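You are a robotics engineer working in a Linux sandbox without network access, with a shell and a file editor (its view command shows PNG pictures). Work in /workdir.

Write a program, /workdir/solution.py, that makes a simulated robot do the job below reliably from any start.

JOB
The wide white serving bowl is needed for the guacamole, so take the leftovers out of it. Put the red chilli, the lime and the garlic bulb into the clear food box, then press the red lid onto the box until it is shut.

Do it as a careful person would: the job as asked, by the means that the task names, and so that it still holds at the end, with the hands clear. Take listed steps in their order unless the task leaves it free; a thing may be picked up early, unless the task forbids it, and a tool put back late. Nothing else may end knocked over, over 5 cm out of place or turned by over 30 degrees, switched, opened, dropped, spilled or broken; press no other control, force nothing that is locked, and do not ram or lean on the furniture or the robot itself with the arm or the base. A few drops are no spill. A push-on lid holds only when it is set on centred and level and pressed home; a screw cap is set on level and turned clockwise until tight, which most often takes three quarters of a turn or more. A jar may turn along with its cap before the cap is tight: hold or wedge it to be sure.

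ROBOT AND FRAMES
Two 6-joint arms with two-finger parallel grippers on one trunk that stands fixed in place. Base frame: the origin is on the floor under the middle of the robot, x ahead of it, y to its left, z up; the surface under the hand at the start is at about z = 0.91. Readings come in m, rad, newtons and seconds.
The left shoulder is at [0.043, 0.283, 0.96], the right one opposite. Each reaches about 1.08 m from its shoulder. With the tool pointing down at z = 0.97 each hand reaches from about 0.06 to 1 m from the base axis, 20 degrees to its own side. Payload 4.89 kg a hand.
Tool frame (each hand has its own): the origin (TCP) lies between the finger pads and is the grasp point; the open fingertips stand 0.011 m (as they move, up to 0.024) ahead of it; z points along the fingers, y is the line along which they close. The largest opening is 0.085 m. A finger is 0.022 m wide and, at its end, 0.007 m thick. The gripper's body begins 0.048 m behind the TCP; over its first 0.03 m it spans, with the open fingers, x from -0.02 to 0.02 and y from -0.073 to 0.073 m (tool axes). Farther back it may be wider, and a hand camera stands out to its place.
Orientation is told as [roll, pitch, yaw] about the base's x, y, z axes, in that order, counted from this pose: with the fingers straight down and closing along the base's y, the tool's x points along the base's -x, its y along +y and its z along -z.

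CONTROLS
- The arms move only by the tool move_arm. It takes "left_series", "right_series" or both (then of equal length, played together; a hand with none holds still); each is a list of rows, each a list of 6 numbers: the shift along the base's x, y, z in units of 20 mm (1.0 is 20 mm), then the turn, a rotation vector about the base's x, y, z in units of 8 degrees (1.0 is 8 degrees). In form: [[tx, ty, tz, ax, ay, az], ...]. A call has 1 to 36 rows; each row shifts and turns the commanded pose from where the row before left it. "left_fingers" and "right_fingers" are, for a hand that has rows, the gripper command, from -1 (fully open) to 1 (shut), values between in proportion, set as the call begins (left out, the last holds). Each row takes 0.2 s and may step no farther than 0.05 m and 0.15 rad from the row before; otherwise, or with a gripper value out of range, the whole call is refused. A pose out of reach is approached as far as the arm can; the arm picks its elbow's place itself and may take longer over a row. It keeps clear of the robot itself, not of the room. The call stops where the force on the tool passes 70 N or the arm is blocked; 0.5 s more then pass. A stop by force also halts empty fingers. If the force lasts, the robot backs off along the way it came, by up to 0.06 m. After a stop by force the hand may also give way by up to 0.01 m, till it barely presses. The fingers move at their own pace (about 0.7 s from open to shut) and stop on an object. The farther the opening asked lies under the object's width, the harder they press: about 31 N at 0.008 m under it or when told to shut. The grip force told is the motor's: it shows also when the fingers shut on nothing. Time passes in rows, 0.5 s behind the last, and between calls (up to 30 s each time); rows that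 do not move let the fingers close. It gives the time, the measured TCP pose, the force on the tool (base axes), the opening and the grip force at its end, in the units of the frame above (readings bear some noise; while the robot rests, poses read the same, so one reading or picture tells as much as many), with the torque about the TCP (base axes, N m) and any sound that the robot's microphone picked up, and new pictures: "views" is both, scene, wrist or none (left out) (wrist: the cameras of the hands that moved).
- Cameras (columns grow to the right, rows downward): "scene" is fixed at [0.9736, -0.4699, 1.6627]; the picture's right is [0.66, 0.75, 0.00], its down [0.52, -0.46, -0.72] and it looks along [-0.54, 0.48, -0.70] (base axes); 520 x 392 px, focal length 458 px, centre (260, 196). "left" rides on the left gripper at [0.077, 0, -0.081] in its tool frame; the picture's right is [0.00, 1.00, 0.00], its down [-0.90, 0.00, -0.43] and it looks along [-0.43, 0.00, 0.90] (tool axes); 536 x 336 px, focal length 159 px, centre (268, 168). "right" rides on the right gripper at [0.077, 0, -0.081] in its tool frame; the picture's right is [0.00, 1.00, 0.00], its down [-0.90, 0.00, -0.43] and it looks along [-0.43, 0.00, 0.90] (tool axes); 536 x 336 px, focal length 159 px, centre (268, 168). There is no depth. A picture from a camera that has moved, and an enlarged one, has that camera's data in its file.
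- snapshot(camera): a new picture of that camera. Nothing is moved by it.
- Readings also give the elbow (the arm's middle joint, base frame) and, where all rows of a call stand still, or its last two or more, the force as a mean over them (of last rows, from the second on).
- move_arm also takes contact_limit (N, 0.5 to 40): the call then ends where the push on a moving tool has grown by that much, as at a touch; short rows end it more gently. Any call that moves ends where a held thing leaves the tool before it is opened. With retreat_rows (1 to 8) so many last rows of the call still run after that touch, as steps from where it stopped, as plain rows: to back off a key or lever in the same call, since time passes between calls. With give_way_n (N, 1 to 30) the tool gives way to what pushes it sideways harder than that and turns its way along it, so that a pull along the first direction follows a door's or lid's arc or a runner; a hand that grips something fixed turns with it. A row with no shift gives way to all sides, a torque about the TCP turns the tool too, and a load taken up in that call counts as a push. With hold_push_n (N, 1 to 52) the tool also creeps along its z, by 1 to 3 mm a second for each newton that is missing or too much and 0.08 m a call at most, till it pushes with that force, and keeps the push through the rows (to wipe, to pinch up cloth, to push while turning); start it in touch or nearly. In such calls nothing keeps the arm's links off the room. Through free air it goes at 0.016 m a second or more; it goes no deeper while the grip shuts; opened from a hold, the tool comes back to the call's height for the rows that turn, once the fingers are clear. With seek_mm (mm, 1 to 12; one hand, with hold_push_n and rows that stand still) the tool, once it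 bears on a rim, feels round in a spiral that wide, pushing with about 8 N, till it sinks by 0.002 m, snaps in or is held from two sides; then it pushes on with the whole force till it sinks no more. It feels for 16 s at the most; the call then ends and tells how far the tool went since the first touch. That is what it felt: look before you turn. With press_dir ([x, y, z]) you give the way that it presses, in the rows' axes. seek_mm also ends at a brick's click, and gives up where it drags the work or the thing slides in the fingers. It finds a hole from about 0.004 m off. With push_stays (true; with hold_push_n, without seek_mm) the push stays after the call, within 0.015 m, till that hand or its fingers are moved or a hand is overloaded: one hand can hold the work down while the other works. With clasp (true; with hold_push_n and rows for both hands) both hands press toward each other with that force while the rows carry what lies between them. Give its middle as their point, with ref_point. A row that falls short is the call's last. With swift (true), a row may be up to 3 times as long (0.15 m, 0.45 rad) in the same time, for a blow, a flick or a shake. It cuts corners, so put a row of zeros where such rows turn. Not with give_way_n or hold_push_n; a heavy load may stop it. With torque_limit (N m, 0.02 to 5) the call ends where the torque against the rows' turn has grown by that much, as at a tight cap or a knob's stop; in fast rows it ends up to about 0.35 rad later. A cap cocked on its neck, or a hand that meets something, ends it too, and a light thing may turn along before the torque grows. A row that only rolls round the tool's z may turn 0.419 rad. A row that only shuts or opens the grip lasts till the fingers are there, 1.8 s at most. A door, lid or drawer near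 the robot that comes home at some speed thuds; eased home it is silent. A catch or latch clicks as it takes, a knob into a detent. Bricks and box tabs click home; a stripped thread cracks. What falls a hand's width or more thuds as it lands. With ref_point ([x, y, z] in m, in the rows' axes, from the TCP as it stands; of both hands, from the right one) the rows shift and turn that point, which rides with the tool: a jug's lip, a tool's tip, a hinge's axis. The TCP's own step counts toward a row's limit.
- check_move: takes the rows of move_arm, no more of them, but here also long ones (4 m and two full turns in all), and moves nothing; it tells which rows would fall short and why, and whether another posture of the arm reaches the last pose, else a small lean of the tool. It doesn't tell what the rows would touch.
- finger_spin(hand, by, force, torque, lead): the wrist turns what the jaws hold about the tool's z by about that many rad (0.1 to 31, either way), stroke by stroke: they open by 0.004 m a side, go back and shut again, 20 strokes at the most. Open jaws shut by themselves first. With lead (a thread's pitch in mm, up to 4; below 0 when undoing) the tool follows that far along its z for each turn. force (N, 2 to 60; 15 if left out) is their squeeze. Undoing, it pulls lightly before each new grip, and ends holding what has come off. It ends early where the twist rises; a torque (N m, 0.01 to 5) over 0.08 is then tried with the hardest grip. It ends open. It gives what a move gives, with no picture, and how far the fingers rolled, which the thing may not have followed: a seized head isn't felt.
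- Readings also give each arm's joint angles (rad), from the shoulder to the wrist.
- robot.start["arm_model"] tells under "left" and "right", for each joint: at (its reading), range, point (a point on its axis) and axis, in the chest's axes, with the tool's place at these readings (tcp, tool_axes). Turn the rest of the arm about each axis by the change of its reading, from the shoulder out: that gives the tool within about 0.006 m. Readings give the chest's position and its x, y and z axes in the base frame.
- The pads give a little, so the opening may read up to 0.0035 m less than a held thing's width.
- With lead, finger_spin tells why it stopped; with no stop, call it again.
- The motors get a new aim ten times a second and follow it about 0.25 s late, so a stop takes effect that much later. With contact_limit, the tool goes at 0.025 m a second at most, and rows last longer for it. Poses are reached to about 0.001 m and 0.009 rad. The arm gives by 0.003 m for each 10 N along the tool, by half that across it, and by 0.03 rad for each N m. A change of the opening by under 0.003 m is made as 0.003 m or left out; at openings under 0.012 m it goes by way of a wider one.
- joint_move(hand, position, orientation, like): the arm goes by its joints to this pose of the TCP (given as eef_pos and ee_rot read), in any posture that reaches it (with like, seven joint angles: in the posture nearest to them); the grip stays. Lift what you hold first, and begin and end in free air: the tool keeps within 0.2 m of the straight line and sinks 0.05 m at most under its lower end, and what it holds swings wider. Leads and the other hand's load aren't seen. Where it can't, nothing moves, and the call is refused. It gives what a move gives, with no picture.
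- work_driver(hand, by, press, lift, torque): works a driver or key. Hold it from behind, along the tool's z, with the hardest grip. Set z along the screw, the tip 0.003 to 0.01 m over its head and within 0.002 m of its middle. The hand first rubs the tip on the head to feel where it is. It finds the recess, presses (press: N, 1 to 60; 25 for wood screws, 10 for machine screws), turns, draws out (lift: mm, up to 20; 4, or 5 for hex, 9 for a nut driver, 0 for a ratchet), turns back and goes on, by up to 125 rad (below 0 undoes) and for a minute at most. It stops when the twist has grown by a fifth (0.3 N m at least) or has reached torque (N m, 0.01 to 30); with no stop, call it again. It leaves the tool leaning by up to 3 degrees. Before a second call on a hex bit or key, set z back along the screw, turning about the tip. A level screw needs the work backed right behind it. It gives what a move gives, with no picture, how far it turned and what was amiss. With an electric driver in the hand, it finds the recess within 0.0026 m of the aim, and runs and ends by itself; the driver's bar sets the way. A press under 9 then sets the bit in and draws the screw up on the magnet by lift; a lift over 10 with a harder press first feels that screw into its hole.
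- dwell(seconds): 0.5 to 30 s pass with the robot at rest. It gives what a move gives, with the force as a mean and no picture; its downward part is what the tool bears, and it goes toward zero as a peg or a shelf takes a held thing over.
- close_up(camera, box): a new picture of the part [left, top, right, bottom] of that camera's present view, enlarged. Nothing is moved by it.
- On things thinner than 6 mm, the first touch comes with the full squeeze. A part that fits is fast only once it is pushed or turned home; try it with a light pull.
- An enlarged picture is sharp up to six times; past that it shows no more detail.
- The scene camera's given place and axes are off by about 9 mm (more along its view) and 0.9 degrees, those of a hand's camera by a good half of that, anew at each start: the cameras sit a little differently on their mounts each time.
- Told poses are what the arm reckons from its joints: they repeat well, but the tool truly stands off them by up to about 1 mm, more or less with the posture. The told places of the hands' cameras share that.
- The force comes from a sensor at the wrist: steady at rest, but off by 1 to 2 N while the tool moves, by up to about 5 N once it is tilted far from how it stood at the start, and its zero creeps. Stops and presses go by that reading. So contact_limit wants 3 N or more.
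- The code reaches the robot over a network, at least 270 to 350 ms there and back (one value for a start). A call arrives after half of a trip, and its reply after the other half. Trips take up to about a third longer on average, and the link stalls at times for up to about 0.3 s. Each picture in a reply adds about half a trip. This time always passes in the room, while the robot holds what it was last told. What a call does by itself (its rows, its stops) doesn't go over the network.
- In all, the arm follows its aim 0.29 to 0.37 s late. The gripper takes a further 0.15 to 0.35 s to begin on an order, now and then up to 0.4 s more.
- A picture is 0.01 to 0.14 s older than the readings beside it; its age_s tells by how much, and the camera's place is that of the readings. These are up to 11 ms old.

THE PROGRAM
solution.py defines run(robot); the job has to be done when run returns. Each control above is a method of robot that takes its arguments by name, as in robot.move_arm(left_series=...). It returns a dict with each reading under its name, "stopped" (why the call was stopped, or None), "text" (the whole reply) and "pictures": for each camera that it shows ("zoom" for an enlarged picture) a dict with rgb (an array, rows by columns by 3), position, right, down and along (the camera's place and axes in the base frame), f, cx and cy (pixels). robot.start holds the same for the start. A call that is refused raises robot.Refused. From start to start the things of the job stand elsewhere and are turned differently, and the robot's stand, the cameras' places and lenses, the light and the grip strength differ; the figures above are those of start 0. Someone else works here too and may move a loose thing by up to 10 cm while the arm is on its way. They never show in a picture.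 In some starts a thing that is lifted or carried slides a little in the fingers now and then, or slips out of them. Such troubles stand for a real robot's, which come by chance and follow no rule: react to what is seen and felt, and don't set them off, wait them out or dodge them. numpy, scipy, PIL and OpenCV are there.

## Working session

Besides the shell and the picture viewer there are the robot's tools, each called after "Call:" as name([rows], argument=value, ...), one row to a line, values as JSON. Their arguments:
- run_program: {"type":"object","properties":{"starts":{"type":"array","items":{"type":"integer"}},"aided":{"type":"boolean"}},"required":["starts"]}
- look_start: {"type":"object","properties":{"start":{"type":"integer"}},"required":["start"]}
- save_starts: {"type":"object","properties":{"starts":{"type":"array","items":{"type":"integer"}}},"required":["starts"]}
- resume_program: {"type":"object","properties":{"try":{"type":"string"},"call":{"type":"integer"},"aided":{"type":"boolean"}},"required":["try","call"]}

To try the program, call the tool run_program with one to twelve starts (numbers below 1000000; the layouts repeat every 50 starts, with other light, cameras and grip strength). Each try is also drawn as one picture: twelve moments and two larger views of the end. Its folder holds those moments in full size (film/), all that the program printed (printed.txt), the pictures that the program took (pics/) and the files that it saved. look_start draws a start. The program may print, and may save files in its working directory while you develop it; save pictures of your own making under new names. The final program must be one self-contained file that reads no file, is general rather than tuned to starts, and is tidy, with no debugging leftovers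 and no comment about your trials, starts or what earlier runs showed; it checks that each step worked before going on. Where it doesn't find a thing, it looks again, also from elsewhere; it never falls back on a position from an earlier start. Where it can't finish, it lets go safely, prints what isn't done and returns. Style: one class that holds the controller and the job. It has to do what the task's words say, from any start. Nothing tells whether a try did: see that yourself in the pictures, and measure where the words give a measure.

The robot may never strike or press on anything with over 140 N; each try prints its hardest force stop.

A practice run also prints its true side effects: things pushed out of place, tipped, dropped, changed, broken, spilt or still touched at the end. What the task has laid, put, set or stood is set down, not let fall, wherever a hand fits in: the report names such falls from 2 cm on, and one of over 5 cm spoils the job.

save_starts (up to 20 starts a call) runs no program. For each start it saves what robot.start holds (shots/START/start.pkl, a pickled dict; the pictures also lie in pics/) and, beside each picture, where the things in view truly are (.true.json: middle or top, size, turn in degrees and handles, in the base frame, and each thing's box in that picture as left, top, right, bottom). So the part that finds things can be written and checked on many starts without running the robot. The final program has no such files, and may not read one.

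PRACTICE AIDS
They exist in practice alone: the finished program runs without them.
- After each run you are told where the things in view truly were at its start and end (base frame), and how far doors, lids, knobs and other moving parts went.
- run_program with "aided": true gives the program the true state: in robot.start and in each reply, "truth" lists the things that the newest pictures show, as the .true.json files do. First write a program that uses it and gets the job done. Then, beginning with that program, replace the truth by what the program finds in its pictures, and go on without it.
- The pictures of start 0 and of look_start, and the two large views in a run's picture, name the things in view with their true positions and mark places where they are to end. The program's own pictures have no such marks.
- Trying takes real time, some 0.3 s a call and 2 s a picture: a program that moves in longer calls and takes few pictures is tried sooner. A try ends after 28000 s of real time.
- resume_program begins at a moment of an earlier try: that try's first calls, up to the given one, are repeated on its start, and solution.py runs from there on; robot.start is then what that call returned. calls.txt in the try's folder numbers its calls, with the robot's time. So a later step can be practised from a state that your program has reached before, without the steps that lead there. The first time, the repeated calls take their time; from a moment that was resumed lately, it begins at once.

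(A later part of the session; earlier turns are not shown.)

```bash
cd /workdir && wc -l main.py && sed -n 1,420p main.py
```

```text
1324 main.py
"""Moves a chilli, a lime and a garlic bulb from a bowl into a clear box and presses its lid on.

Lengths are in metres and angles in radians; places are in the robot's base frame.
"""
from itertools import combinations, product
from types import SimpleNamespace as Record

import cv2
import numpy as np
from scipy.ndimage import binary_fill_holes
from scipy.optimize import least_squares
from scipy.spatial.transform import Rotation

UP = np.array([0.0, 0.0, 1.0])
COUNTER = 0.91
WORK_AREA = (0.30, 1.00, -0.62, 0.58)

# The robot.
SIDE = {"left": 1, "right": -1}
TOOL_DOWN = np.diag([-1.0, 1.0, -1.0])
ROW_SHIFT, ROW_TURN, MAX_ROWS = 0.02, np.radians(8), 36
ARM_SPAN, WRIST_ASIDE, WRIST_LINK, TOOL_LENGTH = 0.803, 0.134, 0.1, 0.242
MAX_OPENING, FINGER_STEP, GRIP_STIFFNESS = 0.085, 0.0031, 2400
TIP_AHEAD = ([0, 0.017, 0.034, 0.051, 0.068, 0.085], [0.0246, 0.0249, 0.0237, 0.0212, 0.0176, 0.0119])
FINGER_THICKNESS = ([0, 0.003, 0.007, 0.03, 0.046, 0.062], [0.0075, 0.0075, 0.013, 0.018, 0.031, 0.037])
CAMERA_ON_TOOL = np.array([0.077, 0.0, -0.081])
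CLEAR_SIGHT = CAMERA_ON_TOOL - (0.02, 0, 0)
FINGER_HALF_WIDTH = 0.011

# Things with a rounded rectangle for an outline: its half length, half width and corner radius,
# the height of the thing's origin, and the (inset, height) of the edges that form its silhouette.
SHAPES = {
    "box": Record(outline=(0.081, 0.045, 0.025), z=COUNTER + 0.058, levels=[(0, 0)]),
    "bowl": Record(outline=(0.124, 0.124, 0.124), z=COUNTER + 0.099, levels=[(0, 0)]),
    "lid": Record(outline=(0.0848, 0.0488, 0.030), z=COUNTER, levels=[(0, 0), (0, 0.013), (0.001, 0.0155), (0.003, 0.017)]),
}
# The inside of each vessel from floor to rim, as (distance outward from its outline, height).
INSIDES = {
    "box": np.array([(-0.045, 0.004), (-0.013, 0.004), (-0.0058, 0.061)]) + (0, COUNTER),
    "bowl": np.array([(-0.124, 0.0077), (-0.074, 0.0077), (-0.065, 0.0125), (-0.056, 0.019), (-0.046, 0.029),
                      (-0.026, 0.053), (-0.016, 0.068), (-0.003, 0.1)]) + (0, COUNTER),
}
BOX_FLOOR, BOX_RIM, BOWL_RIM = INSIDES["box"][0, 1], INSIDES["box"][-1, 1], INSIDES["bowl"][-1, 1]
LID_PANEL, LID_GRIP, LID_RIM_WIDTH, LID_OPENING, LID_FORCE = 0.013, 0.0432, 0.012, 0.024, 38
LID_SHUT = BOX_RIM - 0.010

# Each food is a chain of balls: (place along its axis, bow to the side, radius). The chilli's stem is at the high end.
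CHILLI = np.array([(-0.06, -0.008, 0.0012), (-0.042, -0.001, 0.0033), (-0.026, 0.0032, 0.0048), (-0.008, 0.006, 0.0065),
                   (0.014, 0.0043, 0.0081), (0.028, 0.0015, 0.0078), (0.036, -0.0015, 0.0085), (0.048, -0.001, 0.002), (0.06, -0.001, 0.0015)])
FOODS = {
    "chilli": np.column_stack([np.interp(np.linspace(-0.06, 0.06, 31), CHILLI[:, 0], column) for column in CHILLI.T]),
    "lime": np.array([(-0.008, 0, 0.0208), (-0.004, 0, 0.0232), (0, 0, 0.024), (0.004, 0, 0.0232), (0.008, 0, 0.0208)]),
    "garlic bulb": np.array([(0, 0, 0.026)]),
}
RADIUS = {name: chain[:, 2].max() for name, chain in FOODS.items()}
HALF_LENGTH = {name: chain[-1, 0] + chain[-1, 2] for name, chain in FOODS.items()}
CHILLI_RED_END, CHILLI_FLATNESS, GARLIC_NECK = 0.03, 0.36, 0.003
FOOD_PIXEL = 0.0007
APPROACH, GRASP_ROOM, RELEASE_GAP = 0.1, 0.005, 0.009
GRIP_FORCE = {"chilli": 5.5, "lime": 8, "garlic bulb": 8}
TUCKED = {"chilli": 0.024, "lime": 0.037}

# Poses (x, y to the hand's own side, height over the counter, yaw) from which the cameras are calibrated, and spare ones.
LOOKOUTS = (((0.56, 0.24, 0.26, -1.4), (0.52, 0.20, 0.19, 0), (0.56, 0.24, 0.21, 1.4)),
            ((0.50, 0.34, 0.22, 0.7), (0.60, 0.30, 0.24, -0.7), (0.48, 0.24, 0.17, -1.6)))


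class LeftoverPacker:
    """Controller, perception and job."""

    def __init__(self, robot):
        self.robot = robot
        self.reading = robot.start
        self.heard = ""
        self.aim = {hand: self.pose(hand) for hand in SIDE}
        chest = np.array(robot.start["chest position"])
        self.base = {hand: chest + robot.start["arm_model"][hand]["point"][0] for hand in SIDE}
        self.mount = {camera: np.zeros(6) for camera in SIDE}
        self.camera_axes = {hand: self.pose(hand)[1].T @ self.view(hand, robot.start["pictures"][hand]).axes for hand in SIDE}
        self.tone = {}
        self.things = {}
        self.foods = {}
        self.held = None
        self.undone = [*FOODS, "lid"]

    # ------------------------------------------------------------------ geometry

    @staticmethod
    def turn(vector):
        return Rotation.from_rotvec(vector).as_matrix()

    @staticmethod
    def turn_between(start, end):
        return Rotation.from_matrix(end @ start.T).as_rotvec()

    @staticmethod
    def unit(vectors):
        return vectors / np.maximum(np.linalg.norm(vectors, axis=-1, keepdims=True), 1e-9)

    @staticmethod
    def heading(vector):
        return np.arctan2(vector[1], vector[0])

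    def attitude(self, yaw, tilt=(0, 0, 0)):
        """Tool axes: fingers down, turned by yaw, then leaned by a level rotation vector."""
        return self.turn(np.array(tilt, float)) @ self.turn(yaw * UP) @ TOOL_DOWN

    def yaw_and_tilt(self, hand, position, axes):
        """The inverse of attitude, with the yaw counted within the range of the last joint."""
        tilt = self.unit(np.cross(UP, -axes[:, 2])) * np.arccos(np.clip(-axes[2, 2], -1, 1))
        yaw = self.heading((self.turn(-tilt) @ axes @ TOOL_DOWN)[:, 0])
        middle = self.middle_yaw(hand, position)
        return middle + (yaw - middle + np.pi) % (2 * np.pi) - np.pi, tilt

    def middle_yaw(self, hand, position):
        """The direction in which the arm points when its wrist is over this place."""
        out = position - self.base[hand]
        return self.heading(out) + SIDE[hand] * np.arcsin(min(1, WRIST_ASIDE / np.hypot(out[0], out[1])))

    def reaches(self, hand, position, axes):
        wrist = position - TOOL_LENGTH * axes[:, 2]
        middle = self.middle_yaw(hand, wrist)
        aside = np.array([-np.sin(middle), np.cos(middle), 0])
        forearm_end = wrist + SIDE[hand] * WRIST_ASIDE * aside - WRIST_LINK * self.unit(np.cross(axes[:, 2], aside))
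        span = np.linalg.norm(forearm_end - self.base[hand])
        return 0.2 < span < ARM_SPAN and axes[:2, 0] @ [np.cos(middle), np.sin(middle)] < 0.85

    def leaning_pose(self, hand, point, yaw, offset=np.zeros(3)):
        """The most upright pose in reach that puts the tool point `offset` at `point`."""
        middle = self.middle_yaw(hand, point)
        for lean in np.radians(np.arange(0, 41, 4)):
            axes = self.attitude(yaw, lean * np.array([np.sin(middle), -np.cos(middle), 0]))
            if self.reaches(hand, point - axes @ offset, axes):
                break
        return point - axes @ offset, axes

    @staticmethod
    def outline(half_length, half_width, radius, spacing=0.003):
        """Points round a rounded rectangle and their outward normals."""
        points, normals = [], []
        core = np.array([half_length, half_width]) - radius
        corners = core * [(1, 1), (-1, 1), (-1, -1), (1, -1), (1, 1)]
        for k in range(4):
            count = round(radius * np.pi / 2 / spacing)
            for angle in (k + (np.arange(count) + 0.5) / count) * np.pi / 2:
                normals.append((np.cos(angle), np.sin(angle), 0))
                points.append((*corners[k], 0))
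            count = round(np.linalg.norm(corners[k + 1] - corners[k]) / spacing)
            for step in range(count):
                normals.append((-np.sin(k * np.pi / 2), np.cos(k * np.pi / 2), 0))
                points.append((*(corners[k] + (corners[k + 1] - corners[k]) * (step + 0.5) / count), 0))
        return np.array(points) + radius * np.array(normals), np.array(normals)

    def outward(self, name, points, thing=None):
        """How far points lie outside a thing's outline, seen from above."""
        half_length, half_width, radius = SHAPES[name].outline
        thing = thing or self.things[name]
        over = np.abs(((points - thing.position) @ thing.axes)[..., :2]) - (half_length - radius, half_width - radius)
        return np.linalg.norm(np.maximum(over, 0), axis=-1) + np.minimum(over.max(-1), 0) - radius

    def vessel_at(self, point):
        return next((name for name in INSIDES if name in self.things and self.outward(name, point) < -0.006), None)

    def resting_height(self, name, point):
        """The height of a food's middle when it lies at this place."""
        radius, vessel = RADIUS[name], self.vessel_at(point)
        if vessel != "bowl":
            return radius + (BOX_FLOOR if vessel else COUNTER)
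        across = np.linspace(-radius, radius, 21)
        return (np.interp(self.outward("bowl", point) + across, *INSIDES["bowl"].T) + np.sqrt(np.maximum(radius ** 2 - across ** 2, 0))).max()

    @staticmethod
    def balls(name, food):
        return food.centre + FOODS[name][:, :2] @ [food.axis, food.bow], FOODS[name][:, 2]

    @staticmethod
    def carried(food, position, axes):
        """A food's pose, given in a frame, in the base frame."""
        return Record(centre=position + axes @ food.centre, axis=axes @ food.axis, bow=axes @ food.bow)

    @staticmethod
    def within(food, position, axes):
        """The inverse of carried."""
        return Record(centre=(food.centre - position) @ axes, axis=food.axis @ axes, bow=food.bow @ axes)

    @staticmethod
    def tip_ahead(opening):
        return np.interp(opening, *TIP_AHEAD)

    def hand_points(self, opening):
        """Points on the surface of the fingers, their links, the gripper's body and the camera, in the tool frame."""
        tip, points = self.tip_ahead(opening), []
        for side, x in product((-1, 1), (-1, 0, 1)):
            for back in np.arange(0, 0.063, 0.005):
                points.append((x * 0.009, side * (opening / 2 + np.interp(back, *FINGER_THICKNESS)), tip - back))
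            for back, out, half in ((0, 0, 0.011), (0, 0.007, 0.011), (0.015, 0.007, 0.011), (0.03, 0.007, 0.011),
                                    (0.042, 0.012, 0.0195), (0.056, 0.012, 0.0195)):
                points.append((x * half, side * (opening / 2 + out), tip - back))
            points += [(x * 0.01, side * 0.069, -0.07), (x * 0.037, side * 0.025, -0.08)]
            points.append(CAMERA_ON_TOOL + (x * 0.024, side * 0.024, 0.012))
        return np.array(points)

    def clearance(self, points, vessel, ignore=None):
        """Distance of points from the counter, the vessels and the foods; the work is done inside `vessel`."""
        height = points[..., 2]
        gap = height - COUNTER
        for name, profile in INSIDES.items():
            outward = self.outward(name, points)
            if name == vessel:
                along = self.unit(np.diff(profile, axis=0))
                free = ((height[..., None] - profile[:-1, 1]) * along[:, 0] - (outward[..., None] - profile[:-1, 0]) * along[:, 1]).min(-1)
            else:
                free = outward
            gap = np.minimum(gap, np.maximum(free, height - profile[-1, 1]))
        return np.minimum(gap, self.food_clearance(points, ignore))

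    def food_clearance(self, points, ignore):
        gap = np.full(points.shape[:-1], np.inf)
        for name, food in self.foods.items():
            if name != ignore:
                centres, radii = self.balls(name, food)
                for centre, radius in zip(centres[::2], radii[::2]):
                    gap = np.minimum(gap, np.linalg.norm(points - centre, axis=-1) - radius - GARLIC_NECK * (name == "garlic bulb"))
        return gap

    # ------------------------------------------------------------------ motion

    def pose(self, hand):
        axes = Rotation.from_euler("xyz", self.reading[hand + "_ee_rot"]).as_matrix() @ TOOL_DOWN
        return np.array(self.reading[hand + "_eef_pos"]), axes

    def opening(self, hand):
        return self.reading[hand + "_width"]

    def grip_force(self, hand):
        return self.reading[hand + "_finger_force"]

    def path(self, hand, goals, step):
        """Poses, one for each row, from the commanded pose through the goals."""
        poses = [self.aim[hand]]
        for position, axes in goals:
            start = poses[-1][0]
            yaw0, tilt0 = self.yaw_and_tilt(hand, *poses[-1])
            yaw1, tilt1 = self.yaw_and_tilt(hand, position, axes)
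            angle = abs(yaw1 - yaw0) + np.linalg.norm(tilt1 - tilt0)
            count = int(max(np.linalg.norm(position - start) / step, angle / 0.14)) + 1
            for part in np.arange(1, count + 1) / count:
                poses.append((start + part * (position - start), self.attitude(yaw0 + part * (yaw1 - yaw0), tilt0 + part * (tilt1 - tilt0))))
        return poses

    def play(self, paths, **options):
        """Runs the hands along their paths together; tells whether they came to the end."""
        length = max(len(poses) for poses in paths.values())
        paths = {hand: poses + poses[-1:] * (length - len(poses)) for hand, poses in paths.items()}
        for first in range(0, length - 1, MAX_ROWS):
            parts = {hand: poses[first:first + MAX_ROWS + 1] for hand, poses in paths.items()}
            series = {hand + "_series": [[*((b[0] - a[0]) / ROW_SHIFT).tolist(), *(self.turn_between(a[1], b[1]) / ROW_TURN).tolist()]
                                         for a, b in zip(poses, poses[1:])] for hand, poses in parts.items()}
            self.reading = self.robot.move_arm(**series, **options)
            self.heard += " ".join(line for line in self.reading["text"].splitlines() if line.startswith("heard"))
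            arrived = [self.follow_aim(hand, poses) for hand, poses in parts.items()]
            if self.reading["stopped"] or not all(arrived):
                return False
        return True

    def follow_aim(self, hand, poses):
        """Keeps track of the commanded pose, which after a stop lies as far along the path as the tool got."""
        position, axes = self.pose(hand)
        aim = poses[-1]
        if self.reading["stopped"]:
            k = min(range(len(poses) - 1), key=lambda k: np.linalg.norm(poses[k][0] + poses[k + 1][0] - 2 * position))
            way = self.unit(poses[k + 1][0] - poses[k][0])
            aim = (poses[k][0] + way * (way @ (position - poses[k][0])), poses[k + 1][1])
        near = np.linalg.norm(aim[0] - position) < 0.004 and np.linalg.norm(self.turn_between(aim[1], axes)) < 0.025
        self.aim[hand] = aim if near else (position, axes)
        return near

    def move(self, hand, *goals, step=0.04, opening=None, touch=None):
        """Moves through the goals; with `touch` it ends at a contact of that force."""
        options = {} if touch is None else {"contact_limit": touch}
        if opening is not None:
            options[hand + "_fingers"] = float(np.clip(1 - 2 * opening / MAX_OPENING, -1, 1))
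        return self.play({hand: self.path(hand, goals, step)}, **options)

    def shift(self, hand, offset, **options):
        return self.move(hand, (self.aim[hand][0] + offset, self.aim[hand][1]), **options)

    def set_fingers(self, hand, opening):
        self.move(hand, self.aim[hand], opening=opening)

    def trim(self, hand, tolerance):
        """Tries once more for the commanded pose if the measured one is off it."""
        (position, axes), now = self.aim[hand], self.pose(hand)
        if np.linalg.norm(now[0] - position) + 0.08 * np.linalg.norm(self.turn_between(now[1], axes)) > tolerance:
            self.aim[hand] = ((now[0] + position) / 2, self.turn(self.turn_between(now[1], axes) / 2) @ now[1])
            self.move(hand, (position, axes))

    def travel(self, hand, position, axes, **options):
        """Goes to a pose by a way on which the hand and its load pass over everything."""
        self.make_room(hand, position)
        goals, height = [], BOWL_RIM + (0.045 if self.held is None else 0.07)
        if np.linalg.norm((position - self.aim[hand][0])[:2]) > 0.03 or np.linalg.norm(self.turn_between(axes, self.aim[hand][1])) > 0.3:
            for place, turned in (self.aim[hand], (position, axes)):
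                raised = np.append(place[:2], max(place[2], height))
                upright = self.reaches(hand, raised, turned)
                goals.append((raised, turned) if upright else self.leaning_pose(hand, raised, self.yaw_and_tilt(hand, place, turned)[0]))
        return self.move(hand, *goals, (position, axes), **options)

    def parking(self, hand):
        return np.array([0.42, SIDE[hand] * 0.56, COUNTER + 0.28]), self.attitude(0)

    def park(self, hand):
        position, axes = self.aim[hand]
        if np.linalg.norm(position - self.parking(hand)[0]) > 0.02:
            raised = np.append(position[:2], max(position[2], BOWL_RIM + 0.07))
            self.move(hand, self.leaning_pose(hand, raised, self.yaw_and_tilt(hand, position, axes)[0]), self.parking(hand), step=0.045)

    def make_room(self, hand, position):
        """Parks the other hand if it stands near where this one is going."""
        other = "left" if hand == "right" else "right"
        if SIDE[other] * (self.aim[other][0][1] - position[1]) < 0.45:
            self.park(other)

    def handiest(self, point, preferred):
        """The preferred hand, unless only the other one can work upright at this place."""
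        upright = [hand for hand in SIDE if self.reaches(hand, point, self.attitude(self.middle_yaw(hand, point)))]
        if preferred in upright:
            return preferred
        return upright[0] if upright else min(SIDE, key=lambda hand: np.linalg.norm(point - self.base[hand]))

    # ------------------------------------------------------------------ cameras

    def view(self, camera, picture, mount=None):
        """A picture with its camera's pose, corrected for the error of the mount."""
        mount = self.mount[camera] if mount is None else mount
        axes = Rotation.from_matrix(np.column_stack([picture["right"], picture["down"], picture["along"]])).as_matrix()
        return Record(camera=camera, rgb=picture["rgb"], f=picture["f"], centre=np.array([picture["cx"], picture["cy"]]),
                      origin=picture["position"] + axes @ mount[:3], axes=axes @ self.turn(mount[3:]))

    @staticmethod
    def project(view, points):
        local = (points - view.origin) @ view.axes
        return view.centre + view.f * local[..., :2] / np.maximum(local[..., 2:], 1e-3)

    def rays(self, view, pixels):
        flat = (pixels - view.centre) / view.f
        return self.unit(np.concatenate([flat, np.ones_like(flat[..., :1])], -1) @ view.axes.T)

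    def on_plane(self, view, pixels, height):
        rays = self.rays(view, pixels)
        return view.origin + rays * (height - view.origin[2]) / rays[..., 2:]

    @staticmethod
    def sample(image, pixels):
        pixels = (pixels - 0.5).astype(np.float32)
        return cv2.remap(image, pixels[..., 0], pixels[..., 1], cv2.INTER_LINEAR)

    @staticmethod
    def grid(area, spacing, height):
        x, y = np.meshgrid(np.arange(*area[:2], spacing), np.arange(*area[2:], spacing), indexing="ij")
        return np.stack([x, y, np.full_like(x, height)], -1)

    @staticmethod
    def colours(rgb, blur):
        """Redness, yellowness and brightness as logarithms, which shade leaves the first two of unchanged."""
        logs = np.log(cv2.GaussianBlur(rgb.astype(np.float32), (0, 0), blur) + 6)
        return logs[..., 0] - logs[..., 1], logs[..., :2].mean(-1) - logs[..., 2], logs.mean(-1)

    def snapshot(self, hand):
        return self.robot.snapshot(camera=hand)["pictures"][hand]

    def close_up(self, hand, point, radius):
        """An enlarged view of what lies within `radius` of a point."""
        whole = self.robot.start["pictures"][hand]
        size = np.array(whole["rgb"].shape[1::-1])
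        position, axes = self.pose(hand)
        camera = Record(origin=position + axes @ CAMERA_ON_TOOL, axes=axes @ self.camera_axes[hand], f=whole["f"], centre=size / 2)
        pixels = self.project(camera, point + self.outline(radius, radius, radius, 0.02)[0])
        low, high = np.clip(pixels.min(0), 0, size), np.clip(pixels.max(0), 0, size)
        half = size / 2 * np.clip(((high - low) / size).max(), 1 / 6, 1)
        middle = np.clip((low + high) / 2, half, size - half)
        if half[0] > 0.42 * size[0]:
            return self.view(hand, self.snapshot(hand))
        reply = self.robot.close_up(camera=hand, box=[*(middle - half).tolist(), *(middle + half).tolist()])
        return self.view(hand, reply["pictures"]["zoom"])

    def look_down(self, hand, point, height, yaw=None, **options):
        """Brings the hand's camera over a point, by the least turn and lean that the arm's reach allows."""
        point = np.append(point[:2], height)
        now = self.yaw_and_tilt(hand, *self.aim[hand])[0]
        middle = self.middle_yaw(hand, point)
        yaws = [np.clip(now, middle - 2.3, middle + 2.3) if yaw is None else yaw, *(middle + np.linspace(-2.3, 2.3, 11))]
        poses = [self.leaning_pose(hand, point, choice, CLEAR_SIGHT) for choice in yaws]
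        costs = [abs(choice - yaws[0]) + 8 * np.arccos(min(1, -axes[2, 2])) for choice, (_, axes) in zip(yaws, poses)]
        return self.travel(hand, *poses[int(np.argmin(costs))], **options)

    def counter_texture(self, view, grid):
        """The fine pattern of the bare counter, seen from straight above, and where it is to be seen."""
        rgb = self.sample(view.rgb.astype(np.float32), self.project(view, grid))
        red, yellow, bright = self.colours(rgb, 1.5)
        tone = self.tone[view.camera]
        bare = (abs(red - tone.red) < 0.09) & (abs(yellow - tone.yellow) < 0.19) & (bright > tone.bright - 0.55)
        bare = cv2.erode(bare.astype(np.float32), np.ones((7, 7)))
        grey = np.log(rgb + 6).mean(-1)
        level = cv2.GaussianBlur(grey * bare, (0, 0), 4) / (cv2.GaussianBlur(bare, (0, 0), 4) + 1e-4)
        return np.clip(cv2.GaussianBlur(grey, (0, 0), 0.8) - level, -0.08, 0.08) * bare, bare

    @staticmethod
    def match_patches(first, second, reach, half=14):
        """Rows of (cell in the first texture, matching cell in the second), to a fraction of a cell."""
        covered, edge, pairs = cv2.blur(first[1] * second[1], (2 * half + 1,) * 2), half + reach, []
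        for i, j in product(*(range(edge, size - edge, half) for size in covered.shape)):
            if covered[i, j] < 0.9:
                continue
            fit = cv2.matchTemplate(second[0][i - edge:i + edge + 1, j - edge:j + edge + 1],
                                    first[0][i - half:i + half + 1, j - half:j + half + 1], cv2.TM_CCOEFF_NORMED)
            a, b = np.unravel_index(fit.argmax(), fit.shape)
            if fit[a, b] < 0.55 or not (0 < a < 2 * reach and 0 < b < 2 * reach):
                continue
            before, after = fit[[a - 1, a], [b, b - 1]], fit[[a + 1, a], [b, b + 1]]
```

```bash
cd /workdir && sed -n 420,860p main.py
```

```text
            before, after = fit[[a - 1, a], [b, b - 1]], fit[[a + 1, a], [b, b + 1]]
            bend = 2 * fit[a, b] - before - after
            if bend.min() > 0.03:
                pairs.append([(i, j), (i + a - reach, j + b - reach) + (after - before) / bend / 2])
        return np.array(pairs).reshape(-1, 2, 2)

    def calibrate(self, hand, pictures):
        """Finds how the camera sits on its mount, so that the counter's pattern coincides in all pictures."""
        x, y, _ = np.mean([picture["position"] for picture in pictures], 0)
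        spacing = 0.0015
        grid = self.grid((x - 0.25, x + 0.4, y - 0.35, y + 0.35), spacing, COUNTER)
        views = [self.view(hand, picture) for picture in pictures]
        red, yellow, bright = self.colours(np.vstack([self.sample(view.rgb, self.project(view, grid)) for view in views]), 1.5)
        beige = (bright > 3.9) & (yellow > np.percentile(yellow[bright > 3.9], 60) - 0.15) & (red < 0.4)
        self.tone[hand] = Record(red=np.median(red[beige]), yellow=np.median(yellow[beige]), bright=np.median(bright[beige]))
        for reach, scale in ((15, 0.001), (4, 0.0004), (3, 0.0003)):
            views = [self.view(hand, picture) for picture in pictures]
            textures = [self.counter_texture(view, grid) for view in views]
            links = []
            for a, b in combinations(range(len(views)), 2):
                points = grid[0, 0] + np.pad(self.match_patches(textures[a], textures[b], reach) * spacing, ((0, 0), (0, 0), (0, 1)))
                links.append((a, self.project(views[a], points[:, 0]), b, self.project(views[b], points[:, 1])))

            def misfit(mount):
                seen = [self.view(hand, picture, mount) for picture in pictures]
                gaps = [self.on_plane(seen[a], at_a, COUNTER) - self.on_plane(seen[b], at_b, COUNTER) for a, at_a, b, at_b in links]
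                return np.append(np.vstack(gaps)[:, :2], 0.02 * mount)

            for loss in ("soft_l1", "cauchy"):
                result = least_squares(misfit, self.mount[hand], loss=loss, f_scale=scale, x_scale=0.01)
                self.mount[hand] = result.x
        return len(result.fun) > 400 and np.median(abs(result.fun)) < 0.0006

    # ------------------------------------------------------------------ finding the box, the bowl and the lid

    def contrast(self, name, view):
        """An image that rises where one leaves the thing, and where that image can be trusted."""
        red, yellow, bright = self.colours(view.rgb, 0.7)
        tone = self.tone[view.camera]
        if name == "lid":
            rgb = cv2.GaussianBlur(view.rgb.astype(np.float32), (0, 0), 0.6)
            image, usable = (rgb[..., 1] - rgb[..., 0]) / (rgb.sum(-1) + 15) * 0.8, rgb.max(-1) > 0.3 * np.exp(tone.bright)
        else:
            image, usable = yellow, (bright > tone.bright - 1.1) & (red < tone.red + 0.42) & (red > tone.red - 0.25)
        return image, cv2.erode(usable.astype(np.float32), np.ones((3, 3)))

    def search(self, name, views, area, height=None):
        """The place and turn within `area` where the thing's outline best meets the edges in the views."""
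        spacing, shape = 0.003, SHAPES[name]
        points, normals = self.outline(*shape.outline)
        half = int(np.abs(points).max() * 1.15 / spacing) + 1
        height = shape.z if height is None else height
        grid = self.grid(np.array(area) + half * spacing * np.array([-1, 1, -1, 1]), spacing, height + shape.levels[-1][1] / 2)
        field, count = 0, 0
        for view in views:
            image, usable = (self.sample(layer, self.project(view, grid)) for layer in self.contrast(name, view))
            usable = cv2.erode((usable > 0.99).astype(np.float32), np.ones((3, 3)))
            slope = np.stack(np.gradient(cv2.GaussianBlur(image, (0, 0), 0.8)), -1)
            field = field + slope / np.sqrt((slope ** 2).sum(-1, keepdims=True) + 0.012 ** 2) * usable[..., None]
            count = count + usable
        field /= np.maximum(count, max(1, len(views) / 3))[..., None]
        best = Record(score=-1)
        for yaw in np.radians([0] if name == "bowl" else np.arange(0, 180, 4)):
            axes = self.turn(yaw * UP)
            kernel = np.zeros((2 * half + 1, 2 * half + 1, 2), np.float32)
            np.add.at(kernel, tuple(np.round((points @ axes.T)[:, :2].T / spacing).astype(int) + half), (normals @ axes.T)[:, :2] / len(points))
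            scores = sum(cv2.filter2D(field[..., k], -1, kernel[..., k]) for k in (0, 1))[half:-half, half:-half]
            i, j = np.unravel_index(scores.argmax(), scores.shape)
            if scores[i, j] > best.score:
                best = Record(score=scores[i, j], position=np.append(grid[i + half, j + half, :2], height), axes=axes)
        return best

    def trace_edges(self, name, view, layers, position, axes, reach):
        """Looks for the thing's edge across its expected silhouette."""
        points, normals = self.outline(*SHAPES[name].outline)
        levels = np.stack([points - inset * normals + height * UP for inset, height in SHAPES[name].levels])
        sights = self.unit(levels @ axes.T + position - view.origin)
        outward, tangent = normals @ axes.T, np.cross(UP, normals) @ axes.T
        across = np.cross(tangent, sights[0])
        across *= np.sign((across * outward).sum(-1, keepdims=True))
        model = levels[(sights * across).sum(-1).argmax(0), np.arange(len(points))]
        world = model @ axes.T + position
        pixels = self.project(view, world)
        along = self.project(view, world + 0.001 * tangent) - pixels
        normal = self.unit(along[:, ::-1] * (1, -1))
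        normal *= np.sign((normal * (self.project(view, world + 0.001 * across) - pixels)).sum(-1, keepdims=True))
        scale = np.linalg.norm(world - view.origin, axis=1) / view.f
        width = round(2 * max(1.5, 0.0007 / np.median(scale)))
        span = int(2 * max(reach / np.median(scale), 2)) + width
        steps = np.arange(-span, span + 1) / 2
        lines = pixels[:, None] + steps[:, None] * normal[:, None]
        profile = np.mean([self.sample(layers[0], lines + k * along[:, None]) for k in np.linspace(-1, 1, 5)], 0)
        usable = cv2.erode((self.sample(layers[1], lines) > 0.99).astype(np.uint8), np.ones((1, 2 * width + 1))) > 0
        usable[:, :width] = usable[:, -width:] = False
        rise = np.where(usable, cv2.filter2D(profile, -1, np.sign(np.arange(-width, width + 1.0))[None] / width), -1)
        peak = np.clip(rise.argmax(1), 1, len(steps) - 2)
        before, top, after = (rise[np.arange(len(points)), peak + k] for k in (-1, 0, 1))
        found = (top > 0.045) & (before > -1) & (after > -1)
        offset = steps[peak] + (after - before) / np.maximum(2 * top - before - after, 1e-6) / 4
        return Record(view=view, model=model[found], pixels=(pixels + offset[:, None] * normal)[found], normal=normal[found],
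                      scale=scale[found], facing=normals[found], in_sight=usable[:, span].sum())

    def fit_outline(self, name, views, start, free=(0, 1, 5), stiffness=0.02):
        """Refines a pose on the silhouette, in the `free` ones of its three shifts and three turns."""
        layers = [self.contrast(name, view) for view in views]
        free, change = list(free), np.zeros(len(free))

        def moved(values):
            full = np.zeros(6)
            full[free] = values
            return start.position + full[:3], self.turn(full[3:]) @ start.axes

        def misfit(values):
            position, axes = moved(values)
            gaps = [((edge.pixels - self.project(edge.view, edge.model @ axes.T + position)) * edge.normal).sum(-1) * edge.scale for edge in edges]
            return np.concatenate([*gaps, values * stiffness])

        for reach in (0.008, 0.005, 0.003, 0.0015):
            edges = [self.trace_edges(name, view, layer, *moved(change), reach) for view, layer in zip(views, layers)]
            result = least_squares(misfit, change, loss="cauchy", f_scale=reach / 5, x_scale=0.01)
            change = result.x
        facing = np.vstack([edge.facing for edge in edges])[abs(result.fun[:-len(free)]) < (0.002 if name == "bowl" else 0.001), :2]
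        share = len(facing) / max(1, sum(edge.in_sight for edge in edges))
        position, axes = moved(change)
        return Record(position=position, axes=axes, share=share, sure=share > 0.55 and len(facing) > 50 and np.linalg.eigvalsh(facing.T @ facing)[0] > 10)

    def rough_lid(self, view):
        """The lid's pose in any attitude, roughly, from the outline of the largest red patch."""
        red, _, bright = self.colours(view.rgb, 1.0)
        tone, best = self.tone[view.camera], Record(error=np.inf)
        mask = cv2.morphologyEx((red > tone.red + 0.5).astype(np.uint8), cv2.MORPH_OPEN, self.disc(7))
        hiding = cv2.dilate(((bright < tone.bright - 1.5) & (mask == 0)).astype(np.uint8), self.disc(9), borderType=cv2.BORDER_CONSTANT, borderValue=1)
        for contour in sorted(cv2.findContours(mask, cv2.RETR_EXTERNAL, cv2.CHAIN_APPROX_NONE)[0], key=cv2.contourArea)[-1:]:
            pixels = contour[::len(contour) // 150 + 1, 0]
            pixels = pixels[hiding[pixels[:, 1], pixels[:, 0]] == 0] + 0.5
            if len(pixels) < 30:
                break
            flat, rays = self.on_plane(view, pixels, COUNTER + 0.04), self.rays(view, pixels)
            yaw = self.heading(np.linalg.svd(flat - flat.mean(0), full_matrices=False)[2][0])

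            def placed(values):
                return Record(position=values[:3], axes=self.turn(values[5] * UP) @ self.turn(np.append(values[3:5], 0)))

            def misfit(values):
                lid = placed(values)
                normal = lid.axes[:, 2]
                return self.outward("lid", view.origin + rays * (((lid.position - view.origin) @ normal + 0.009) / (rays @ normal))[:, None], lid)

            for tilt in ((0, 0), (0.7, 0), (-0.7, 0), (0, 0.4), (0, -0.4)):
                result = least_squares(misfit, [*flat.mean(0), *tilt, yaw], loss="soft_l1", f_scale=0.002, x_scale=[0.01] * 3 + [0.2] * 3, max_nfev=40)
                if result.cost < best.error and COUNTER - 0.015 < result.x[2] < BOWL_RIM + 0.02:
                    best = placed(result.x)
                    best.error = result.cost
        return best if np.isfinite(best.error) else None

    def fits(self, name, view, area):
        """Yields poses that the thing may have in the view. The lid need not lie flat on the counter."""
        old = self.things.get(name)
        if old is not None and abs(old.position[2] - SHAPES[name].z) < 1e-6:
            yield self.fit_outline(name, [view], old)
        yield self.fit_outline(name, [view], self.search(name, [view], area))
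        for start in (old, self.rough_lid(view)) if name == "lid" else ():
            if start is not None:
                found = self.fit_outline(name, [view], start, range(6))
                if found.position[2] < COUNTER + 0.004:
                    flat = Record(position=np.append(found.position[:2], COUNTER), axes=self.turn(self.heading(found.axes[:, 0]) * UP))
                    found = self.fit_outline(name, [view], flat)
                yield found

    def detect(self, name, view, area=WORK_AREA):
        """Updates a thing's pose if the view shows it within the area."""
        best = Record(share=0)
        for found in self.fits(name, view, area):
            if found.sure and found.share > best.share:
                best = found
            if best.share > 0.85:
                break
        if best.share:
            self.update(name, best)
        return best.share > 0

    def measure(self, name, view):
        """Updates a thing's pose if the view shows it near where it was."""
        x, y, _ = self.things[name].position
        return self.detect(name, view, (x - 0.05, x + 0.05, y - 0.05, y + 0.05))

    def update(self, name, found):
        """Notes a new pose, with the same end ahead as before; what lies in a vessel goes with it."""
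        old = self.things.get(name)
        if old is not None:
            if old.axes[:, 0] @ found.axes[:, 0] < 0:
                found.axes = found.axes @ self.turn(np.pi * UP)
            for key, food in self.foods.items():
                if self.vessel_at(food.centre) == name:
                    self.foods[key] = self.carried(self.within(food, old.position, old.axes), found.position, found.axes)
        self.things[name] = found

    def survey(self, hands, first=None):
        """Yields views of the whole counter from one place after another."""
        places = [(0.55, 0.0), (0.55, 0.27), (0.55, -0.27), (0.75, 0.2), (0.75, -0.2), (0.42, 0.15), (0.42, -0.15), (0.6, 0.48), (0.6, -0.48)]
        for x, y in places if first is None else [first[:2], *places]:
            hand = "left" if y >= 0 else "right"
            if hand not in hands:
                hand = hands[0]
                if SIDE[hand] * y < -0.3:
                    continue
            self.look_down(hand, np.array([x, y]), COUNTER + 0.32, yaw=0)
            yield self.view(hand, self.snapshot(hand))

    def locate(self, name, hand, hands=tuple(SIDE)):
        """Measures a thing from above, looking round for it if it is not where it was; gives the view."""
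        others = self.survey(hands)
        while True:
            for _ in range(2 if name in self.things else 0):
                self.look_down(hand, self.things[name].position, max(self.things[name].position[2] + 0.18, BOWL_RIM + 0.13))
                view = self.close_up(hand, self.things[name].position, SHAPES[name].outline[0] + 0.02)
                if self.measure(name, view):
                    return view
                if not self.detect(name, self.view(hand, self.snapshot(hand))):
                    break
            if not any(self.detect(name, view) for view in others):
                raise RuntimeError(f"the {name} was not found")

    # ------------------------------------------------------------------ finding the foods

    def facing_view(self, view, point, radius):
        """The view redrawn as if aimed straight at a point, at a fixed scale there."""
        along = self.unit(point - view.origin)
        right = self.unit(np.cross(view.axes[:, 1], along))
        half = int(radius / FOOD_PIXEL)
        aimed = Record(camera=view.camera, origin=view.origin, axes=np.column_stack([right, np.cross(along, right), along]),
                       f=np.linalg.norm(point - view.origin) / FOOD_PIXEL, centre=np.array([half, half], float))
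        pixels = np.stack(np.meshgrid(*[np.arange(2 * half) + 0.5] * 2), -1)
        aimed.rgb = self.sample(view.rgb, self.project(view, view.origin + self.rays(aimed, pixels)))
        return aimed

    def food_blobs(self, name, view, in_bowl):
        """Outlines of the patches that have the food's colour, and a mask of what may hide a part of them."""
        tone = self.tone[view.camera]
        red, yellow, bright = (layer - level for layer, level in zip(self.colours(view.rgb, 1.0), (tone.red, tone.yellow, tone.bright)))
        masks = {"chilli": red > 0.5, "lime": (red < -0.1) & (0.5 * yellow - 0.75 * red > 0.08)}
        hiding = bright < -1.5
        for other, mask in masks.items():
            hiding = (hiding & ~mask) if other == name else (hiding | mask)
        if name not in masks:
            hiding |= (red < -0.2) | (bright < -1.2)
            return self.round_patches(red if in_bowl else -yellow / 4, hiding), hiding
        mask = binary_fill_holes(masks[name]).astype(np.uint8)
        mask = cv2.morphologyEx(mask, cv2.MORPH_OPEN, self.disc(3 if name == "chilli" else 21))
        contours = cv2.findContours(mask, cv2.RETR_EXTERNAL, cv2.CHAIN_APPROX_NONE)[0]
        return [contour[:, 0] for contour in contours if 0.0004 < cv2.contourArea(contour) * FOOD_PIXEL ** 2 < 0.0045], hiding

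    @staticmethod
    def disc(size):
        return cv2.getStructuringElement(cv2.MORPH_ELLIPSE, (size, size))

    def round_patches(self, layer, hiding):
        """Outlines of the patches of the garlic's size in which a layer is higher than round about."""
        usable = cv2.erode((~hiding).astype(np.float32), self.disc(5))
        layer = cv2.GaussianBlur(layer * usable, (0, 0), 2) / (cv2.GaussianBlur(usable, (0, 0), 2) + 1e-4)
        radius = RADIUS["garlic bulb"] / FOOD_PIXEL
        span = np.arange(-int(1.45 * radius), int(1.45 * radius) + 1)
        distance = np.hypot(*np.meshgrid(span, span)) / radius
        means = []
        for zone, least in ((distance < 0.85, 0.5), ((distance > 1.12) & (distance < 1.45), 0.25)):
            share, total = (cv2.filter2D(image, -1, zone / zone.sum(), borderType=cv2.BORDER_CONSTANT) for image in (usable, layer * usable))
            means.append(np.where(share > least, total / (share + 1e-6), np.nan))
        score = np.nan_to_num(means[0] - means[1])
        rows, columns = np.indices(score.shape)
        outlines = []
        while score.max() > 0.012 and len(outlines) < 3:
            i, j = np.unravel_index(score.argmax(), score.shape)
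            distance = np.hypot(rows - i, columns - j) / radius
            mask = (layer > (means[0][i, j] + means[1][i, j]) / 2) & (usable > 0) & (distance < 1.4)
            contours = cv2.findContours(cv2.morphologyEx(mask.astype(np.uint8), cv2.MORPH_OPEN, self.disc(15)), cv2.RETR_EXTERNAL, cv2.CHAIN_APPROX_NONE)[0]
            outlines += [contour[:, 0] for contour in sorted(contours, key=cv2.contourArea)[-1:]]
            score[distance < 1.2] = 0
        return outlines

    def fit_food(self, name, origin, rays, free, start, held):
        """Fits the food's balls to rays along its outline, of which the `free` ones graze it and the others may hit it.

        The food is taken to rest on what is under it or, if it is held, to be near `start`.
        """
        shown = FOODS[name][:, 0] <= CHILLI_RED_END
        side = self.unit(np.cross(UP, start.axis))

        def placed(values):
            return Record(centre=values[:3], axis=self.unit(start.axis + values[3] * side + values[4] * UP), bow=start.bow + values[5] * side)

        def gaps(food):
            centres, radii = self.balls(name, food)
            if name == "chilli":
                radii = radii * (1 - CHILLI_FLATNESS * min(1, (np.cross(food.bow, rays[0]) ** 2).sum()))
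            distances = (np.linalg.norm(np.cross(centres[shown] - origin, rays[:, None]), axis=-1) - radii[shown]).min(1)
            return np.where(free, distances, np.maximum(distances, 0))

        def misfit(values):
            food = placed(values)
            if held:
                prior = [*(0.6 * (food.centre - start.centre)), *(0.01 * (food.axis - start.axis))]
            else:
                prior = [food.centre[2] - self.resting_height(name, food.centre), 0.025 * food.axis[2], 1e-4 * values[3]]
            prior += [0.0003 * values[5], 0.02 * max(0, np.linalg.norm(food.bow) - 1.1)]
            distances = gaps(food)
            return np.append(np.sign(distances) * 0.0015 * np.sqrt(np.log1p((distances / 0.0015) ** 2)), 1.2 * np.array(prior))

        food = placed(least_squares(misfit, np.append(start.centre, [0, 0, 0]), x_scale=[0.01, 0.01, 0.01, 0.3, 0.3, 1], max_nfev=40).x)
        food.error = np.minimum(abs(gaps(food)), 0.005).sum() / free.sum()
        return food

    def spot(self, name, view, point, radius, held=None):
        """The food's pose if the view shows it within `radius` of a point, else None."""
        view = self.facing_view(view, point, radius + HALF_LENGTH[name] + 0.02)
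        in_bowl = self.vessel_at(point) == "bowl"
        outlines, hiding = self.food_blobs(name, view, in_bowl)
        hiding = cv2.dilate(hiding.astype(np.uint8), self.disc(11)) > 0
        found = []
        for outline in outlines:
            pixels = outline[np.linspace(0, len(outline) - 1, 90).astype(int)]
            free = ~hiding[pixels[:, 1], pixels[:, 0]]
            if free.mean() < max(0.3, 70 / len(outline)):
                continue
            flat = self.on_plane(view, pixels + 0.5, point[2])
            flat = self.on_plane(view, pixels + 0.5, self.resting_height(name, flat.mean(0)))
            axis = np.linalg.svd(flat - flat.mean(0), full_matrices=False)[2][0]
            bows = (-0.6, 0.6) if name == "chilli" else (0,)
            starts = [Record(centre=flat.mean(0) + 0.008 * way, axis=way, bow=bow * np.cross(UP, way)) for way in (axis, -axis) for bow in bows]
            for start in starts if held is None else [held]:
                found.append(self.fit_food(name, view.origin, self.rays(view, pixels + 0.5), free, start, held is not None))
        found = [food for food in found if food.error < 0.0024 and np.linalg.norm((food.centre - point)[:2]) < radius]
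        if held is None:
            found = [food for food in found if (self.vessel_at(food.centre) == "bowl") == in_bowl
                     and -0.008 < food.centre[2] - self.resting_height(name, food.centre) < 0.05]
        return min(found, key=lambda food: food.error, default=None)

    def note_foods(self, vessel, hand):
        """Notes the foods that the camera sees in a vessel."""
        middle = np.append(self.things[vessel].position[:2], COUNTER + 0.025)
        view = self.close_up(hand, middle, 0.095)
        seen = {name: self.spot(name, view, middle, 0.085) for name in FOODS if self.held is None or name != self.held.name}
        seen = {name: food for name, food in seen.items() if food is not None and self.vessel_at(food.centre) == vessel}
        self.foods.update(seen)
        return seen

    def inspect(self, vessel, hand):
        self.locate(vessel, hand)
        return self.note_foods(vessel, hand)

    def find_food(self, name, first, set_down=False):
        """Looks for a food in the vessels, beginning with `first`, then on the counter, then all over again from other sides.

        A food that has just been set down in the box and is in neither vessel's picture lies hidden where it was put.
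        """
        last = self.foods.pop(name, None)
        for turn in (0, 1.3):
            for vessel in sorted(INSIDES, key=lambda vessel: vessel != first):
                self.inspect(vessel, "left")
                if name not in self.foods and turn:
                    middle = self.middle_yaw("left", self.things[vessel].position)
                    yaw = self.yaw_and_tilt("left", *self.aim["left"])[0]
                    self.look_down("left", self.things[vessel].position, BOWL_RIM + 0.13, yaw - np.copysign(turn, yaw - middle))
                    self.note_foods(vessel, "left")
                if name in self.foods:
                    return
            if not set_down and self.search_counter(name, last and last.centre):
                return
        if not set_down:
            raise RuntimeError(f"the {name} was not found")
        self.foods[name] = last

    def search_counter(self, name, lost_at):
        """Looks over the open counter, first where the food was last, and confirms each find from close above."""
        for view in self.survey(tuple(SIDE), lost_at):
            under = np.append(view.origin[:2], COUNTER + 0.02)
            for offset in product((-0.13, 0, 0.13), (-0.13, 0, 0.13), (0,)):
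                food = None if self.vessel_at(under + offset) == "bowl" else self.spot(name, view, under + offset, 0.13)
                if food is not None:
                    hand = self.handiest(food.centre, view.camera)
                    self.look_down(hand, food.centre, BOWL_RIM + 0.13)
                    food = self.spot(name, self.close_up(hand, food.centre, 0.09), food.centre, 0.04)
                if food is not None:
                    self.foods[name] = food
                    return True
        return False

    # ------------------------------------------------------------------ handling the foods

    @staticmethod
    def tilts(*degrees):
        """Level rotation vectors of these sizes in many directions, and no tilt at all."""
        return [np.zeros(3)] + [np.radians(size) * np.array([np.cos(way), np.sin(way), 0])
                                for size in degrees for way in np.arange(0, 2 * np.pi, np.pi / (4 if size < 20 else 6))]

    @staticmethod
    def extent(name, food, way):
        """How far a food's body reaches from its middle line in a direction."""
        return (FOODS[name][:, 2] + (name != "chilli") * FOODS[name][:, 0] * (food.axis @ way)).max()

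    @staticmethod
    def point_on(name, food, along):
        return food.centre + along * food.axis + np.interp(along, *FOODS[name].T[:2]) * food.bow

    def room_at(self, name, position, axes, width, opening):
        """The least clearance of the hand as it comes down round a food and closes on it, or the reverse."""
        points = np.vstack([self.hand_points(width), *(self.hand_points(opening) - back * UP for back in (0, 0.012, 0.024))])
        return self.clearance(points @ axes.T + position + 0.003 * UP, self.vessel_at(position), name).min()

    def can_approach(self, hand, position, axes):
        return all(self.reaches(hand, position - back * axes[:, 2], axes) for back in (0, APPROACH))

    def plan_grasp(self, name, hand):
        """The grasp within reach that keeps the hand clearest of the vessel and the other foods."""
        food = self.foods[name]
        thin, ahead = name == "chilli", self.heading(food.axis)
        if thin:
            turns, tilts = (0, np.pi), np.radians([*product((0, -7, 7, -15, 15), (0, -10, 10, -20, 20, -30, 30), (0,))])
            holds = [*product((0.004, 0.012, 0.019, 0.026), (0.0065,), (0.01, 0.016))]
        else:
            turns, tilts = np.arange(0, 2 * np.pi, np.pi / 12), self.tilts(8, 16, 28)
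            holds = [*product((0,), (0.009,), (0.013, 0.024))]
        best = Record(score=-np.inf)
        for turn, tilt in product(turns, tilts):
            axes = self.attitude(ahead + turn, self.turn(ahead * UP) @ tilt)
            width = 2 * self.extent(name, food, axes[:, 1])
            awkward = 0.004 * np.linalg.norm(tilt) + 0.25 * width + 0.012 * thin * np.linalg.norm(tilt)
            awkward += 0.0003 * abs(self.yaw_and_tilt(hand, food.centre, axes)[0] - self.middle_yaw(hand, food.centre))
            for along, depth, spare in holds:
                position = self.point_on(name, food, along) - (self.tip_ahead(width) - depth) * axes[:, 2]
                score, opening = 0.1 * spare - 0.08 * abs(along - 0.014) - awkward, min(width + spare, MAX_OPENING)
                if score + GRASP_ROOM > best.score and self.can_approach(hand, position, axes):
                    room = self.room_at(name, position, axes, width, opening)
                    if score + min(room, GRASP_ROOM) > best.score:
                        best = Record(score=score + min(room, GRASP_ROOM), position=position, axes=axes, opening=opening, width=width, room=room)
        if not np.isfinite(best.score):
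            raise RuntimeError(f"the {name} is out of reach")
        return best

    def squeeze(self, hand, width, force):
        """Closes the fingers step by step until they hold with about this force; tells whether something of this width is there."""
        asked = min(width + 0.006, self.opening(hand))
```

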